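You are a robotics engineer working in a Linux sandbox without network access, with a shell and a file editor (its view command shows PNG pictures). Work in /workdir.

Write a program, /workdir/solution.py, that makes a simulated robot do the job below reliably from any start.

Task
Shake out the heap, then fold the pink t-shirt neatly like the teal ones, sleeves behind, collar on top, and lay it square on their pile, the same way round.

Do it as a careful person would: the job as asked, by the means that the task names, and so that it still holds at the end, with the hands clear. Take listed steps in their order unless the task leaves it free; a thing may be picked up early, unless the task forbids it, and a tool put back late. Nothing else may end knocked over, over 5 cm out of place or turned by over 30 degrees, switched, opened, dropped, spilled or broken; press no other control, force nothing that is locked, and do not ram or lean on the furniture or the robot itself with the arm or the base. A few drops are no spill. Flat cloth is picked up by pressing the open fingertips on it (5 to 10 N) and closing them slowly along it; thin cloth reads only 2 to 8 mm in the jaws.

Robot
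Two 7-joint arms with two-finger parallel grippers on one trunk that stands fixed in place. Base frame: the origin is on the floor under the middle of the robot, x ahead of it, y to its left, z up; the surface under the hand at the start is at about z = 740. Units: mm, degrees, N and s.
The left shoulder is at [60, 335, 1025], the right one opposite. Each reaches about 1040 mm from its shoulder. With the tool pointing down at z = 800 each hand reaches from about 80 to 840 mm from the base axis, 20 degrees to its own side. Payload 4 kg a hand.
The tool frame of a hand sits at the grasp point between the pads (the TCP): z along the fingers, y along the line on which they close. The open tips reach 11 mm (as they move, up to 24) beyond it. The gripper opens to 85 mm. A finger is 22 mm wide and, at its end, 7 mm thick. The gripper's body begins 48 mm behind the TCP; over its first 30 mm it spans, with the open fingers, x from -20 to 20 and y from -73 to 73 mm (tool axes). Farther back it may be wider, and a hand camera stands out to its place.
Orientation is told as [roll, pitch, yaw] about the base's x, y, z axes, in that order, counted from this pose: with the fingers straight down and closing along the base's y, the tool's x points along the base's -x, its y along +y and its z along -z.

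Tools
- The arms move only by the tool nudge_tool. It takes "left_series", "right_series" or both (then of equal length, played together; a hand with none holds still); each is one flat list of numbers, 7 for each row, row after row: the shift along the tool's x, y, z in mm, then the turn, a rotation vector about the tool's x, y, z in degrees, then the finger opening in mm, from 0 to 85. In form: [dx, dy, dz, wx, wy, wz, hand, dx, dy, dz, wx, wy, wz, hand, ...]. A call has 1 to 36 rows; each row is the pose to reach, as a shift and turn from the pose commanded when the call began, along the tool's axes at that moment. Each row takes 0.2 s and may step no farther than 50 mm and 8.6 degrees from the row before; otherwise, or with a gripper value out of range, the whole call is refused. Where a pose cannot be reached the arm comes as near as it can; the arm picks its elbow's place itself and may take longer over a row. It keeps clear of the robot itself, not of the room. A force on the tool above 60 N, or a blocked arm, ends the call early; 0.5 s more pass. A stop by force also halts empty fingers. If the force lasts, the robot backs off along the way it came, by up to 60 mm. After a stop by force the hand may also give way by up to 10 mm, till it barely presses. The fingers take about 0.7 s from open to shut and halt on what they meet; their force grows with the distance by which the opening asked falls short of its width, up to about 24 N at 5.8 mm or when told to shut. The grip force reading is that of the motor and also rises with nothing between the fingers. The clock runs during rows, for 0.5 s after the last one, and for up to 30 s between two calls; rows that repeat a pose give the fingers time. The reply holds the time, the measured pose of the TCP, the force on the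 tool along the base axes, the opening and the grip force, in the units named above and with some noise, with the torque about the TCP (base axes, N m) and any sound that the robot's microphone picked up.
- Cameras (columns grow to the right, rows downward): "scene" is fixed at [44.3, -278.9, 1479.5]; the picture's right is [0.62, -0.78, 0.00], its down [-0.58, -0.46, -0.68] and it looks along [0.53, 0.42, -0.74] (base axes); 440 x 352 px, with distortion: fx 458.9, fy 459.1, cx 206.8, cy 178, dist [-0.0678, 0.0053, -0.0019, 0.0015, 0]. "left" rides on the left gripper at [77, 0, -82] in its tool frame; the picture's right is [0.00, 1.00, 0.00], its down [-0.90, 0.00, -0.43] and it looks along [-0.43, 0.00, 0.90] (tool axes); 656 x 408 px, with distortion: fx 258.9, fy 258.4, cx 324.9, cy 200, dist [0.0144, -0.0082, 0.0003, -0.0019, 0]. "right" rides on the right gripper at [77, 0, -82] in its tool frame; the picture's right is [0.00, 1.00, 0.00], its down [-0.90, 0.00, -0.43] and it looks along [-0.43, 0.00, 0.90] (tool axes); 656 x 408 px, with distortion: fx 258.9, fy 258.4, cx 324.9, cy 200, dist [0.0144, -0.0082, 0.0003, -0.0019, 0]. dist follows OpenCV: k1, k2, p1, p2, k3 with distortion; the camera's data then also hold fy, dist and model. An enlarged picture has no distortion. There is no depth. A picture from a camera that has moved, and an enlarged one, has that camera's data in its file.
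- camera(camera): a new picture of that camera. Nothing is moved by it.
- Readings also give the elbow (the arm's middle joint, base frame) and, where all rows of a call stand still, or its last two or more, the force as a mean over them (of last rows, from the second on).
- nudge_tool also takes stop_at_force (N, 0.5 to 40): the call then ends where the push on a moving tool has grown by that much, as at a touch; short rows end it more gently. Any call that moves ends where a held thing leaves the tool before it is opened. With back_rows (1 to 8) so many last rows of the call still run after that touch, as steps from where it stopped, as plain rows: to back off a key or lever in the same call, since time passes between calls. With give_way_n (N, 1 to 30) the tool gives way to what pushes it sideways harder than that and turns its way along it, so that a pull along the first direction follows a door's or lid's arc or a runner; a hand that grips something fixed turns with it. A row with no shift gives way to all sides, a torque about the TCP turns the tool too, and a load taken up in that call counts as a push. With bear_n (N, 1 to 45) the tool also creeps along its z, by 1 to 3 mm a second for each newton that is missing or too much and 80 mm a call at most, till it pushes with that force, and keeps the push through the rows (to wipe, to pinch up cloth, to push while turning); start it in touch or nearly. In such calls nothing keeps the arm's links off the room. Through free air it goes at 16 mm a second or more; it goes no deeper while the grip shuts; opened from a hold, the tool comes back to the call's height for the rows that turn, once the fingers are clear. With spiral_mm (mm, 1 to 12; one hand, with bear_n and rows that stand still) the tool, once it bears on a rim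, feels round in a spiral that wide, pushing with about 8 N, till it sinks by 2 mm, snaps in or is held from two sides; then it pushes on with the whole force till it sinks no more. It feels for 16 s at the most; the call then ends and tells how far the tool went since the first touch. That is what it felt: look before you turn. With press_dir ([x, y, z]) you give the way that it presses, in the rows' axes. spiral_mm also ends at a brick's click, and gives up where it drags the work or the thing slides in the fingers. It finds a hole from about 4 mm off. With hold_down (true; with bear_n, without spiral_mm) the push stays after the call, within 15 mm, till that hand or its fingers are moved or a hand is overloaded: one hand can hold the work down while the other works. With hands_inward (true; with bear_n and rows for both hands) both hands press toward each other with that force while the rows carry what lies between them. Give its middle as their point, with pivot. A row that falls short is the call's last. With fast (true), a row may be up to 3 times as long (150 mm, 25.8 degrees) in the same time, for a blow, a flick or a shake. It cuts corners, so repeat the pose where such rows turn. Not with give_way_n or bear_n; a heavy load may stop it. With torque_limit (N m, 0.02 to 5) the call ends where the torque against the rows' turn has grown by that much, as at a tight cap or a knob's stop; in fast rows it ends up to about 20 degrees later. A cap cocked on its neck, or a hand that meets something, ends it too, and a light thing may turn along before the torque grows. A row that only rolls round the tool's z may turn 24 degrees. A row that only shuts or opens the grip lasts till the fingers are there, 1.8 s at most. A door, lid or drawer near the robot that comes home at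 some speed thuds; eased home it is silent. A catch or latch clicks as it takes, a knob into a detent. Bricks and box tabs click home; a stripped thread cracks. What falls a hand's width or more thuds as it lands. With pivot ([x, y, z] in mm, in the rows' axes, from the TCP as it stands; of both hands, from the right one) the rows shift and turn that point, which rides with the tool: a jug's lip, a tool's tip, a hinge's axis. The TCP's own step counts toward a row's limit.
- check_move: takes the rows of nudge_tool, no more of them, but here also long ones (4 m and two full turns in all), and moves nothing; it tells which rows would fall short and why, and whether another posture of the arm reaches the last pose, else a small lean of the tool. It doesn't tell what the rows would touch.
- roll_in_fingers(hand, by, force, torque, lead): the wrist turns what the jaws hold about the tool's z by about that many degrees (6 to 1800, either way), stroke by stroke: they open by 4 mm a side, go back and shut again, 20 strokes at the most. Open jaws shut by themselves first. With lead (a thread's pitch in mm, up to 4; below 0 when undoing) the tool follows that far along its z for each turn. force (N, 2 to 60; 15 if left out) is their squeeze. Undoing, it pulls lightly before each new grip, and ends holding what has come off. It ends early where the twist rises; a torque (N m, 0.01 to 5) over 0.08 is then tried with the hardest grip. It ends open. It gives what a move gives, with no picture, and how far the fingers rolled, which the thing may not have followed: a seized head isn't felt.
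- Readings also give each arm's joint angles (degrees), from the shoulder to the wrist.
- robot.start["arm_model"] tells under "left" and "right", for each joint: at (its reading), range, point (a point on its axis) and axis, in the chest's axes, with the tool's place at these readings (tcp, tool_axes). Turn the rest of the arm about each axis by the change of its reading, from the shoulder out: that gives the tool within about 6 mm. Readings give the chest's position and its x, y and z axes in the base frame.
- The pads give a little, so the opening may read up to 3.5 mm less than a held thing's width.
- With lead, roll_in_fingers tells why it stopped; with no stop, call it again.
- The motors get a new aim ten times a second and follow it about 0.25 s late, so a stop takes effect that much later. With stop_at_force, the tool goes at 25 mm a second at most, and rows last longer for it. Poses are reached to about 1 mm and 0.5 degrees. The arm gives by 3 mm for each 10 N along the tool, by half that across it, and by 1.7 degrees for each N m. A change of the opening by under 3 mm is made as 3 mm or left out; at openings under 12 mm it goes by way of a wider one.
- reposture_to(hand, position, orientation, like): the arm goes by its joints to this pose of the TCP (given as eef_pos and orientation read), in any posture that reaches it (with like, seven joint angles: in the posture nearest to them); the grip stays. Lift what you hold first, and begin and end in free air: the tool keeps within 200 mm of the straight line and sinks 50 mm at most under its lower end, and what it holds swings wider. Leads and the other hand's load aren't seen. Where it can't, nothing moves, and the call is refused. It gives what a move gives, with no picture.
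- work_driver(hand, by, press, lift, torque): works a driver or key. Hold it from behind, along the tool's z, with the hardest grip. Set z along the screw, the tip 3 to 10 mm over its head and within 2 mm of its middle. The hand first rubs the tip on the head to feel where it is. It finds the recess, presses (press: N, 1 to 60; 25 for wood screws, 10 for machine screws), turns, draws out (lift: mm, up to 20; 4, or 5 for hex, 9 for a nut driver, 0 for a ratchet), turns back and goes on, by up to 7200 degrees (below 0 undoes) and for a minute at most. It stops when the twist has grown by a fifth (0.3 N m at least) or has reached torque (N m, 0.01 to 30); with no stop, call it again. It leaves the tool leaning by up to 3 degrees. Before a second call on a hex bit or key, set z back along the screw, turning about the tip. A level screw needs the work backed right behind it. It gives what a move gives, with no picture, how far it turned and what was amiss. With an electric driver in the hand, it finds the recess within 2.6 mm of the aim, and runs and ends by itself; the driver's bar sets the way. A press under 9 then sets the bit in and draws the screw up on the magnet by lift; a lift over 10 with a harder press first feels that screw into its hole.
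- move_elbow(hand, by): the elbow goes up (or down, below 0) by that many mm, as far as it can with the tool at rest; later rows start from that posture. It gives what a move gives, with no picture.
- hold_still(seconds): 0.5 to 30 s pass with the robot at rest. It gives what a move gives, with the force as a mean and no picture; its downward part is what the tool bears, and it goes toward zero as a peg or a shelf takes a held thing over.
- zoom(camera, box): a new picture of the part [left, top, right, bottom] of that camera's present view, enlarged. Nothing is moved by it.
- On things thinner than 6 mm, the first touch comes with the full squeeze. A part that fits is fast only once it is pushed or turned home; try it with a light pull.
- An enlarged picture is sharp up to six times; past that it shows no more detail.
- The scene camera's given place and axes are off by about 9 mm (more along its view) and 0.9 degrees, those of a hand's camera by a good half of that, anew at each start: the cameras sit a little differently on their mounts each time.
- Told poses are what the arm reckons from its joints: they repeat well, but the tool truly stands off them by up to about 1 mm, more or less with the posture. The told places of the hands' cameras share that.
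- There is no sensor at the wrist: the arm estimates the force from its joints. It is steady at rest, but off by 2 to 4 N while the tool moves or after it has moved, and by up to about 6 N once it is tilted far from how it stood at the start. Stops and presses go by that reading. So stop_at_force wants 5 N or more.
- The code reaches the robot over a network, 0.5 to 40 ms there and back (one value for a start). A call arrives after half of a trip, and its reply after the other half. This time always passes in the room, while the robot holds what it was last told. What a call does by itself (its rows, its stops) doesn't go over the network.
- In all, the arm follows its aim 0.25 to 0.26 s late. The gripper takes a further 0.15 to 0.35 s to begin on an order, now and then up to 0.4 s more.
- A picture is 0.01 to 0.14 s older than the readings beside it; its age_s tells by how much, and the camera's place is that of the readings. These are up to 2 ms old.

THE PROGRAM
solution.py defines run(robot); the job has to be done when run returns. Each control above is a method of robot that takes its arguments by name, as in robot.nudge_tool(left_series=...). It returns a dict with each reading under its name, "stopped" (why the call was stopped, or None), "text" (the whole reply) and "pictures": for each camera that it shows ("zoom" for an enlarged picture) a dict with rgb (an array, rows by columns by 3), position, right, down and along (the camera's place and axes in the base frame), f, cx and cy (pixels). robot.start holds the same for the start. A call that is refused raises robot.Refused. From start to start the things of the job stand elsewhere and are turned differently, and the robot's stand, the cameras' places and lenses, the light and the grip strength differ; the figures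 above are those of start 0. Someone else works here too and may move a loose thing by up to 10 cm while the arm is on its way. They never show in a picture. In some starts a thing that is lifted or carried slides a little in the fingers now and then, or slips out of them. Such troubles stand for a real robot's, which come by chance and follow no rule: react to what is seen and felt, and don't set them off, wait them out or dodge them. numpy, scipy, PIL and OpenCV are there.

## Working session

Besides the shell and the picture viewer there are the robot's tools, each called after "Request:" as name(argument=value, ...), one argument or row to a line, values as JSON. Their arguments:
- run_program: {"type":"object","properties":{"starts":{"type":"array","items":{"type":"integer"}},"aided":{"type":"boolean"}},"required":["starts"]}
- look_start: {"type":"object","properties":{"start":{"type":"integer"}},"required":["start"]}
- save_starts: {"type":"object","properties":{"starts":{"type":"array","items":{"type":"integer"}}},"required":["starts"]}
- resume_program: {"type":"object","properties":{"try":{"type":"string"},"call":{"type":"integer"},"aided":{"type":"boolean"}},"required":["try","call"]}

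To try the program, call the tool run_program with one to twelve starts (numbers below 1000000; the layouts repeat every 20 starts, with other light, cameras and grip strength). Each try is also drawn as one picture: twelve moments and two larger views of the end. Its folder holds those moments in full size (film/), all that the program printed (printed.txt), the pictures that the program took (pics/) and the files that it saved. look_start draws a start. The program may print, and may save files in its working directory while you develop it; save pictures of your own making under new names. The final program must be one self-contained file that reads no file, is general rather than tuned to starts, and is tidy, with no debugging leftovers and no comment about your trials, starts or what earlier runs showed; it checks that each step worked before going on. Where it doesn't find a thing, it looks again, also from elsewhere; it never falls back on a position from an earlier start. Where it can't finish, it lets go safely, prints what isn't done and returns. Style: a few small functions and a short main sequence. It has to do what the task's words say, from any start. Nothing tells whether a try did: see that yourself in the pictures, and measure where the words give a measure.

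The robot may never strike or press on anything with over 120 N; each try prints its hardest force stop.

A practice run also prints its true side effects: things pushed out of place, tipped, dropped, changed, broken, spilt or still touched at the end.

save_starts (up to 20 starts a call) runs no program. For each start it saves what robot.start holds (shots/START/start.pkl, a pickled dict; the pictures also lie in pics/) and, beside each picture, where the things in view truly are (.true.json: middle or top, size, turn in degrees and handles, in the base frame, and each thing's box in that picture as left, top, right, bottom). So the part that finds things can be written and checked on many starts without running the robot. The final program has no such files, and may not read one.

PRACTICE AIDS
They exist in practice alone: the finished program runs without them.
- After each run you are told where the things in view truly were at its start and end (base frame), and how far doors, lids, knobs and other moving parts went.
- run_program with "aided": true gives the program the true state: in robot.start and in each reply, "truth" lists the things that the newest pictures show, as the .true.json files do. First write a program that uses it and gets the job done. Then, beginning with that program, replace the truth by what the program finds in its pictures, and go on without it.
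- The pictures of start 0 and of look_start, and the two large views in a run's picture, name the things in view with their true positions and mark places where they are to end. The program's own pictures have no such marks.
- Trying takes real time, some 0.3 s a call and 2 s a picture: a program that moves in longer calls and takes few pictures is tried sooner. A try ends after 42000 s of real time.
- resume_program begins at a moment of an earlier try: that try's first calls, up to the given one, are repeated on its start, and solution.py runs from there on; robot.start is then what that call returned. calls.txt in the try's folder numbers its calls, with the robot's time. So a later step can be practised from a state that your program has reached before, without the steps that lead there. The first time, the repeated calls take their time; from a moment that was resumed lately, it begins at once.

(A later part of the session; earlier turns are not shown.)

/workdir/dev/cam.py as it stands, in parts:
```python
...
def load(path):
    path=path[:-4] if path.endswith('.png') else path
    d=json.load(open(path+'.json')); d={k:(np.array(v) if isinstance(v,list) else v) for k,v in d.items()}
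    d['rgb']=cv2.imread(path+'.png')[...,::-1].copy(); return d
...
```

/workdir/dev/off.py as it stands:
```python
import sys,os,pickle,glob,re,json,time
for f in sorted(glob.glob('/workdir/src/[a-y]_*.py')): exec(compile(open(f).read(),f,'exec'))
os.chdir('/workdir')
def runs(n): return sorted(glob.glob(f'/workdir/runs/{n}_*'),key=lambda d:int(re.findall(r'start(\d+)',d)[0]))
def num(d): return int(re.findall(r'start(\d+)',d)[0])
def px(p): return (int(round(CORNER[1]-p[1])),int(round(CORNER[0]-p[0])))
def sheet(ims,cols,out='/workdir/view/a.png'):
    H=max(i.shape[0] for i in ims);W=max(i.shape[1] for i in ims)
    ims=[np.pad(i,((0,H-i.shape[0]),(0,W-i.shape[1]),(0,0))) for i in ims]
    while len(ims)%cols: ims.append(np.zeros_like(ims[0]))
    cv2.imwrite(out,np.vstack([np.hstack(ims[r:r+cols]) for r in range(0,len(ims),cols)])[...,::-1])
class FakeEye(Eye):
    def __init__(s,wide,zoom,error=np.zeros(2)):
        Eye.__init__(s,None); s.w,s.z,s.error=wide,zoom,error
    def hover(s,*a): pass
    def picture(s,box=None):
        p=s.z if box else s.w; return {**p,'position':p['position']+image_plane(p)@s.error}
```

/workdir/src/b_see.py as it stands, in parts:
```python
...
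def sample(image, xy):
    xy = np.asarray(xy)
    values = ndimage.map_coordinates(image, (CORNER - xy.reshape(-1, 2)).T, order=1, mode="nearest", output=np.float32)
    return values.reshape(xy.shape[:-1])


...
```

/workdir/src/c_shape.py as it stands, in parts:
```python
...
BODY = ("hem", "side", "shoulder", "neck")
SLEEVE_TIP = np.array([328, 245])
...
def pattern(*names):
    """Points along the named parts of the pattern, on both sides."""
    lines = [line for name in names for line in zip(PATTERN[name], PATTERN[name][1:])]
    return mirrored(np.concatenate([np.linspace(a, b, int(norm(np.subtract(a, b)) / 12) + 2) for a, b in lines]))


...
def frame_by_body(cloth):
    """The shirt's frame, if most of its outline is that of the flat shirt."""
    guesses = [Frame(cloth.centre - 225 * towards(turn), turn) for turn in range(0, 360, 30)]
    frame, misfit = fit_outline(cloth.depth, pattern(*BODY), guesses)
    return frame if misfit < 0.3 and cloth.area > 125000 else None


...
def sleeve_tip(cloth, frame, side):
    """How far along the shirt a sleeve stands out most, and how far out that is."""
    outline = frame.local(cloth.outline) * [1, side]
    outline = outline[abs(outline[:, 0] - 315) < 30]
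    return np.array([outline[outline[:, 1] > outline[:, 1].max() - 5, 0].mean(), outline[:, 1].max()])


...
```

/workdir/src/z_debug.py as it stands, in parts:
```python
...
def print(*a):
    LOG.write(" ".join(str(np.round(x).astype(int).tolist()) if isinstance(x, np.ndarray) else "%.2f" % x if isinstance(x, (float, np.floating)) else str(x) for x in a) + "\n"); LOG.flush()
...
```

View /workdir/view/s1.png

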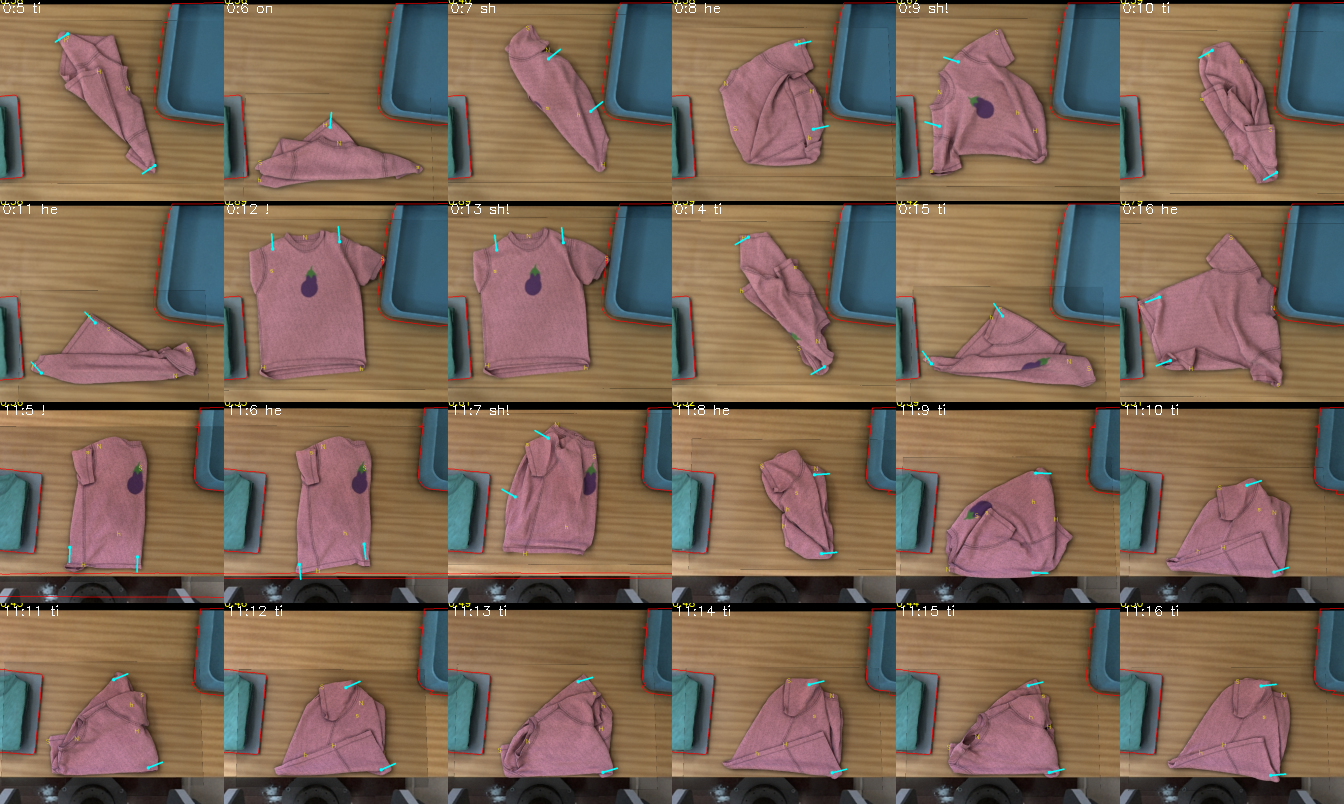

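View /workdir/view/a.png

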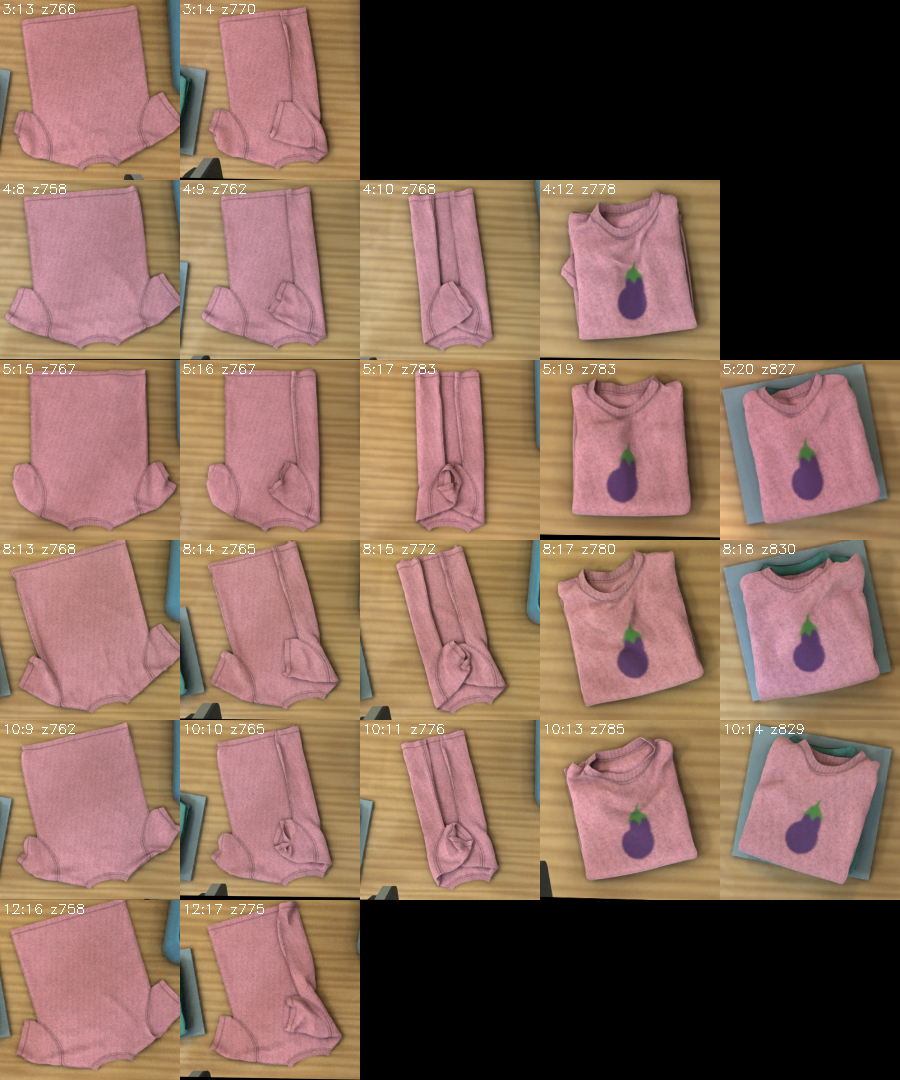

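```bash
cd /workdir; ls runs/028_start{5,8,10}/peek*; python3 - <<'E'
import cv2,numpy as np,pickle
rows=[]
for r in ('028_start5','028_start8','027_start19'):
    rows.append(np.hstack([cv2.resize(cv2.imread(f'runs/{r}/peek{k}.png'),None,fx=.9,fy=.9) for k in (4,5)]))
cv2.imwrite('view/a.png',np.vstack(rows))
for s,ks in ((10,(12,14,15,17,19)),(8,(16,18,20))):
    for k in ks:
        d=pickle.load(open(f'runs/028_start{s}/look{k}.pkl','rb')); print(s,k,[(v['centre'],v['yaw']) for n,v in d['things'].items() if 'teal' in n or 'pad' in n])
E
grep -A32 "^LOOK 17" runs/028_start8/log.txt | cut -c1-170 | grep -v rep
```

```text
runs/028_start10/peek1.png
runs/028_start10/peek2.png
runs/028_start10/peek3.png
runs/028_start10/peek4.png
runs/028_start10/peek5.png
runs/028_start10/peek6.png
runs/028_start10/peek7.png
runs/028_start10/peek8.png
runs/028_start10/peek9.png
runs/028_start5/peek1.png
runs/028_start5/peek2.png
runs/028_start5/peek3.png
runs/028_start5/peek4.png
runs/028_start5/peek5.png
runs/028_start8/peek1.png
runs/028_start8/peek2.png
runs/028_start8/peek3.png
runs/028_start8/peek4.png
runs/028_start8/peek5.png
10 12 [([431.0, 280.0, 779.0], -99.0), ([441.0, 277.0, 758.0], -101.0), ([437.0, 284.0, 744.0], -100.0)]
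10 14 [([431.0, 280.0, 779.0], -99.0), ([441.0, 277.0, 758.0], -101.0), ([437.0, 284.0, 744.0], -100.0)]
10 15 [([426.0, 282.0, 779.0], -98.0), ([436.0, 278.0, 758.0], -101.0), ([439.0, 283.0, 744.0], -100.0)]
10 17 [([426.0, 282.0, 779.0], -98.0), ([436.0, 278.0, 758.0], -101.0), ([439.0, 283.0, 744.0], -100.0)]
10 19 [([426.0, 282.0, 779.0], -98.0), ([436.0, 278.0, 758.0], -101.0), ([439.0, 283.0, 744.0], -100.0)]
8 16 [([422.0, 273.0, 779.0], -77.0), ([433.0, 285.0, 758.0], -80.0), ([426.0, 279.0, 744.0], -78.0)]
8 18 [([422.0, 273.0, 779.0], -77.0), ([433.0, 285.0, 758.0], -80.0), ([426.0, 279.0, 744.0], -78.0)]
8 20 [([422.0, 273.0, 779.0], -77.0), ([433.0, 285.0, 758.0], -80.0), ([426.0, 279.0, 744.0], -78.0)]
LOOK 17 area 41 motif 2086 open 0.28 [[715, 4, 755], [731, -60, 752], [665, -19, 771], [675, -22, 747], [738, -16, 742]] [[522, 27], [569, -156], [765, -112], [719, 67]] 
NOTE packet [645, -42] 15.48 [221, 197] [231, 193] 6.45 0.96
SCOOP left [663, 27] 15 [105, 36] right [696, -92] 15 [-75, 36]
  #270 nud t700+1.5 real1  l[703, 43, 866] w85.2 F[-1, 1, 0] e289 q7=85 r[739, -86, 866] w84.4 F[0, 1, -2] e-301 q7=114
  #271 nud t704+4.1 real63  l[663, 40, 772] w8.8 F[0, 1, 5] e298 q7=96 r[704, -104, 774] w8.0 F[-2, 2, 5] e-301 q7=113
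  #274 nud t707+2.7 real53  l[518, 1, 960] w8.4 F[-1, 1, 1] e289 q7=84 r[559, -146, 960] w7.6 F[-1, 4, -1] e-319 q7=115
  #275 nud t710+2.6 real54  l[246, 312, 954] w8.4 F[0, -1, 1] e347 q7=134 r[281, 164, 955] w7.6 F[-1, 4, -2] e-210 q7=87
  #276 nud t712+2.5 real63  l[449, 358, 831] w8.4 F[0, -1, 2] e452 q7=147 r[483, 211, 830] w7.6 F[-1, 3, 0] e-131 q7=95
  #279 nud t714+2.5 real34  l[481, 367, 921] w35.2 F[0, 0, 0] e422 q7=132 r[516, 218, 920] w34.8 F[0, 1, -1] e-137 q7=84
  #280 nud t716+1.7 real1  r[515, 102, 960] w34.8 F[-1, 2, 0] e-210 q7=94
  #281 nud t717+0.9 real1  l[482, 366, 960] w35.2 F[0, 0, 0] e411 q7=127
  #285 nud t733+1.5 real1  l[379, 274, 1245] w85.2 F[1, 2, 2] e359 q7=-14
LOOK 18 area 39 motif 2310 open 0.26 [[479, 313, 806], [493, 247, 806], [435, 300, 822], [447, 289, 800], [500, 290, 791]] [[297, 356], [341, 165], [530, 200], [488, 382]
NOTE packet [411, 274] 10.50 [209, 200] [231, 193] 7.37 0.94
Setback: the shirt is not folded neatly
  #288 nud t736+3.5 real2  l[379, 274, 1245] w30.0 F[1, 1, 2] e359 q7=-14 r[470, -290, 1040] w29.6 F[0, 2, 0] e-324 q7=-5
  #291 nud t745+1.5 real1  l[359, 0, 1245] w85.2 F[0, 3, 1] e267 q7=-57
  #294 nud t750+0.7 real0  l[359, 311, 1245] w85.2 F[0, 0, 2] e348 q7=-5
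LOOK 19 area 48 motif 2785 open 0.26 [[479, 313, 806], [493, 247, 806], [435, 300, 822], [447, 289, 800], [500, 290, 791]] [[297, 356], [341, 165], [530, 200], [488, 382]
NOTE noroom [522, 194]
NOTE noroom [522, 194]
NOTE noroom [522, 194]
NOTE noroom [306, 342]
NOTE noroom [488, 368]
```

View /workdir/view/a.png

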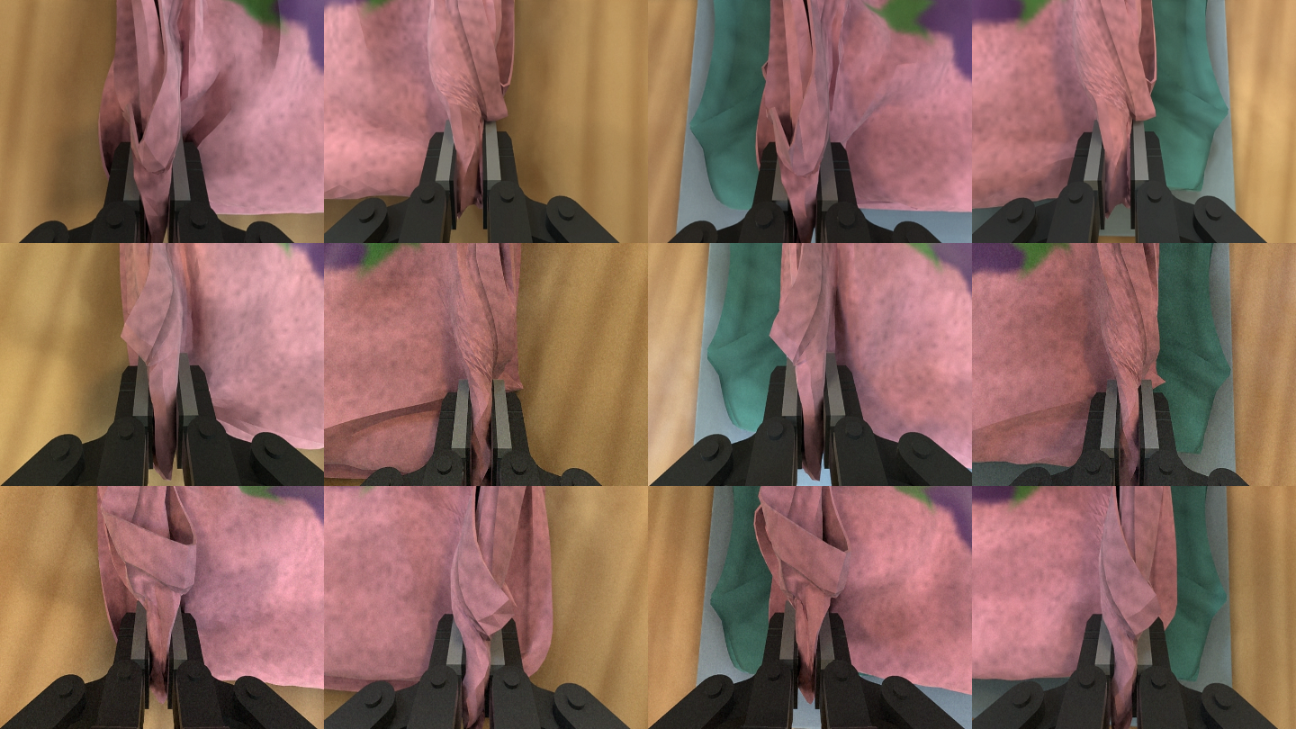

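```bash
cd /workdir; cat > dev/nh.py <<'E'
exec(open('/workdir/dev/load.py').read())
import re
from multiprocessing import Pool
def job(a):
    run,d,k,w,z,turn,a0,W=a
    c=load(d,k); f=frame_by_body(c)
    s='%s %2d:%2d w%d z%d t%3d jaws %s %d->%d'%(run,num(d),k,w,z,turn,W,a0,c.area//1000)
    if f: s+=' droop R%2.0f L%2.0f dev %2.0f'%(*[norm(sleeve_tip(c,f,x)-SLEEVE_TIP) for x in (1,-1)],abs(sample(c.depth,f(pattern(*BODY)))).max())
    return w,s
J=[]
for run in sys.argv[1:]:
  for d in runs(run):
    L=open(d+'/log.txt').read().split('\n')
    for i,l in enumerate(L):
        if l.startswith('HOLD shoulders'):
            j=max(k for k in range(i) if L[k].startswith('SCOOP')); lk=max(k for k in range(i) if L[k].startswith('LOOK'))
            nx=[k for k in range(i,len(L)) if L[k].startswith('LOOK')]
            if not nx: continue
            g=re.findall(r'(left|right) (\[.*?\]) (-?\d+) (\[.*?\])',L[j]); ws=[x for x in L[i:nx[0]] if x.startswith('WIDTH')]
            if abs(int(g[0][2]))<140 or int(L[lk].split()[3])<122 or not ws: continue
            nud=[x for x in L[i-1:nx[0]] if ' nud ' in x and re.search(r' w\d\.',x)]
            W=[{h:(eval(p),float(w)) for h,p,w in re.findall(r'([lr])(\[[-\d, ]+\]) w([\d.]+)',x)} for x in nud]; a,b=W[-1]['l'][0],W[-1]['r'][0]
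            J.append((run,d,int(L[nx[0]].split()[1]),float(ws[0].split()[-1]),a[2],np.degrees(np.arctan2(a[1]-b[1],a[0]-b[0]))-90,int(L[lk].split()[3]),'%.1f/%.1f'%(W[0]['l'][1],W[0]['r'][1])))
with Pool(4) as p:
    for w,s in sorted(p.map(job,J)): print(s)
E
nproc; python3 dev/nh.py 027 028
```

```text
2
028  5: 8 w241 z773 t  3 jaws 3.3/2.0 139->141 droop R70 L 8 dev 15
028  5:14 w245 z775 t  3 jaws 2.6/2.6 124->139 droop R42 L67 dev 15
028  5: 7 w245 z773 t  3 jaws 2.6/2.6 140->139 droop R85 L10 dev 44
028  4:22 w254 z774 t  3 jaws 3.2/2.4 125->137 droop R41 L75 dev 18
028 12:12 w258 z774 t 11 jaws 3.3/3.3 127->139 droop R64 L57 dev  6
028 12: 8 w273 z774 t 11 jaws 3.3/2.2 124->133 droop R43 L62 dev 36
028  8:10 w276 z778 t 12 jaws 2.4/3.2 126->129
028  6:13 w278 z774 t 12 jaws 3.1/2.4 126->133 droop R50 L33 dev 35
028 10:26 w278 z774 t  9 jaws 3.3/3.3 127->138 droop R59 L 8 dev 10
028 12:20 w289 z774 t 12 jaws 4.4/4.1 124->129 droop R123 L 4 dev 38
028  9: 8 w290 z792 t 12 jaws 2.9/3.2 130->138 droop R22 L22 dev 14
027 13:10 w298 z775 t  8 jaws 2.9/2.9 126->135
027  8:10 w298 z786 t 11 jaws 3.2/3.6 137->147 droop R47 L 4 dev  7
028  9:13 w298 z796 t 14 jaws 4.0/4.0 123->139 droop R14 L13 dev 24
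027 18:10 w300 z774 t  9 jaws 2.7/2.4 129->137 droop R25 L70 dev 16
028  1:13 w302 z806 t  8 jaws 2.9/2.9 135->143 droop R77 L 6 dev 10
027  7: 9 w308 z774 t 14 jaws 2.8/3.2 124->142 droop R57 L13 dev 14
027 15:13 w308 z776 t  8 jaws 2.6/2.6 133->142 droop R 3 L25 dev 10
028 12:13 w308 z774 t 12 jaws 3.0/3.7 139->146 droop R42 L10 dev  6
027 17: 7 w308 z774 t  5 jaws 2.8/2.4 129->136
027 14:10 w308 z774 t  6 jaws 3.3/3.3 131->143 droop R12 L34 dev  7
027 11:12 w308 z801 t  2 jaws 3.2/2.8 129->141 droop R25 L54 dev 15
027 13:11 w308 z775 t  9 jaws 3.2/2.9 135->139 droop R18 L47 dev 24
028  4: 7 w308 z774 t  2 jaws 2.4/2.4 131->144 droop R48 L 1 dev  8
027 19:10 w308 z774 t 15 jaws 2.6/2.9 133->143 droop R 5 L34 dev  9
028  8:13 w311 z773 t 17 jaws 2.4/2.8 133->148 droop R11 L22 dev  7
028 12:15 w313 z775 t 12 jaws 3.0/2.2 128->145 droop R71 L 3 dev  7
028  1:14 w314 z799 t 11 jaws 2.9/2.4 143->147 droop R68 L 9 dev 11
028  1:17 w314 z797 t 11 jaws 3.3/2.9 132->146 droop R64 L 7 dev  7
027 11: 8 w318 z803 t  2 jaws 6.0/3.6 131->135
027  7:10 w318 z774 t 15 jaws 3.2/2.8 142->151 droop R 2 L33 dev  8
027 16:18 w318 z775 t  0 jaws 2.7/2.7 135->146 droop R 3 L45 dev  4
027 17: 8 w318 z774 t  5 jaws 2.8/3.2 136->143 droop R23 L21 dev  8
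027 18:11 w318 z774 t  8 jaws 3.3/2.4 137->147 droop R30 L14 dev  5
027 13:14 w318 z774 t  9 jaws 3.2/3.2 137->145 droop R 4 L13 dev  5
027 11:13 w318 z800 t  2 jaws 3.2/3.2 141->143 droop R 6 L 7 dev 21
027 11: 9 w319 z804 t  3 jaws 6.4/3.2 135->128
028 10: 8 w321 z774 t  8 jaws 3.3/3.3 132->137 droop R39 L34 dev 13
028  5:15 w321 z774 t  2 jaws 2.3/2.6 139->150 droop R 8 L38 dev  8
028  1:18 w323 z785 t 15 jaws 2.9/2.9 146->148 droop R58 L 9 dev  7
028  1:15 w323 z786 t 14 jaws 3.3/2.9 147->150 droop R53 L 9 dev  7
028 12:16 w323 z774 t 11 jaws 3.3/2.2 145->154 droop R 3 L 2 dev 10
028  9: 7 w325 z858 t 18 jaws 4.0/3.6 123->130
028 12: 9 w331 z774 t 12 jaws 3.0/3.0 133->143 droop R34 L14 dev 20
028  3:12 w333 z788 t  6 jaws 2.6/2.6 134->145 droop R 7 L48 dev  5
028  6:14 w343 z774 t 12 jaws 3.1/2.7 133->144 droop R10 L 8 dev 13
028  4: 8 w343 z774 t  3 jaws 3.2/2.8 144->149 droop R 7 L 3 dev  9
028  9:17 w344 z880 t 18 jaws 3.2/2.9 123->128
028  3:13 w356 z812 t  8 jaws 2.6/2.3 145->148 droop R 8 L36 dev  4
028  9:12 w356 z880 t 20 jaws 4.0/3.2 128->123
028 10: 9 w356 z773 t 11 jaws 3.3/3.3 137->141 droop R10 L25 dev 13
028  9: 9 w368 z880 t 20 jaws 3.2/2.9 138->121
028  9:14 w368 z880 t 21 jaws 3.6/3.6 139->115
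```

```bash
cd /workdir; python3 - <<'E'
import cv2,numpy as np
ims=[]
for s,ks in ((5,(5,6,7,8,13,14)),(3,(14,15,16,17,18,19)),(12,(17,18,19,20,11,12)),(8,(6,7,8,9,10,19))):
  for k in ks:
    im=cv2.imread(f'runs/028_start{s}/look{k}.png')[50:660,300:980]
    im=cv2.resize(im,None,fx=.33,fy=.33,interpolation=cv2.INTER_AREA); cv2.putText(im,f'{s}:{k}',(2,12),0,.45,(255,255,255),1); ims.append(im)
cv2.imwrite('view/a.png',np.vstack([np.hstack(ims[i:i+6]) for i in range(0,24,6)]))
E
grep -B8 "jaws closed" runs/028_start3/log.txt | cut -c1-200; grep -n "^LOOK 8 " -B3 runs/028_start4/log.txt | cut -c1-120; grep -n "" runs/028_start4/calls.txt | sed -n 112,128p
```

```text
LOOK 14 area 111 motif 0 open 0.74 [[695, 65, 742], [711, -114, 756], [362, -83, 749], [364, 67, 741], [296, -151, 742]] [[328, 54], [318, -238], [726, -174], [695, 65]] 770.00
NOTE sides 0.04 [86, 86, 87, 88, 89, 90, 90, 89, 88, 88, 88, 88, 86, 92, 94]
SCOOP right [642, 39] 97 [-173, 6] left [392, 59] 97 [187, 36]
  #243 rep t626+5.8 real3  l[470, 430, 1040] w85.1 F[1, -2, 0] e361 q7=13
  #244 rep t629+3.1 real2  r[637, 60, 929] w22.4 F[-2, -1, -1] e-130 q7=-28
  #245 rep t637+7.3 real4  l[377, 78, 930] w85.1 F[1, -2, 2] e227 q7=-117
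  #246 nud t638+1.4 real1  l[377, 79, 865] w42.2 F[0, -3, 3] e149 q7=-134 r[638, 59, 865] w42.2 F[-2, 0, 1] e-126 q7=-28
  #247 nud t641+3.0 real27  l[379, 58, 768] w2.3 F[0, 1, 14] e70 q7=-168 r[641, 41, 766] w0.0 F[-3, 2, 4] e-126 q7=-26
Setback: the jaws closed on nothing
125-  #117 rep t291+4.5 real3  r[470, -290, 1040] w24.0 F[0, -2, 2] e-321 q7=-4
126-  #118 rep t295+4.4 real3  l[359, 0, 1245] w24.0 F[1, -2, 0] e266 q7=-57
127-  #119 nud t297+1.5 real1  l[359, 0, 1245] w85.2 F[1, -2, 0] e266 q7=-57
128:LOOK 8 area 149 motif 0 open 0.98 [[706, 168, 742], [737, -141, 753], [411, -265, 749], [368, 209, 752], [309, -41, 
112:112 280.4 s nudge_tool
113:113 282.1 s nudge_tool
114:114 283.0 s nudge_tool
115:115 284.0 s nudge_tool
116:116 286.5 s reposture_to
117:117 291.0 s reposture_to
118:118 295.4 s reposture_to
119:119 296.9 s nudge_tool
120:120 297.0 s camera
121:121 297.7 s zoom
122:122 302.5 s reposture_to
123:123 306.9 s reposture_to
124:124 313.8 s reposture_to
125:125 315.8 s nudge_tool
126:126 318.4 s nudge_tool
127:127 321.4 s nudge_tool
128:128 321.4 s zoom
```

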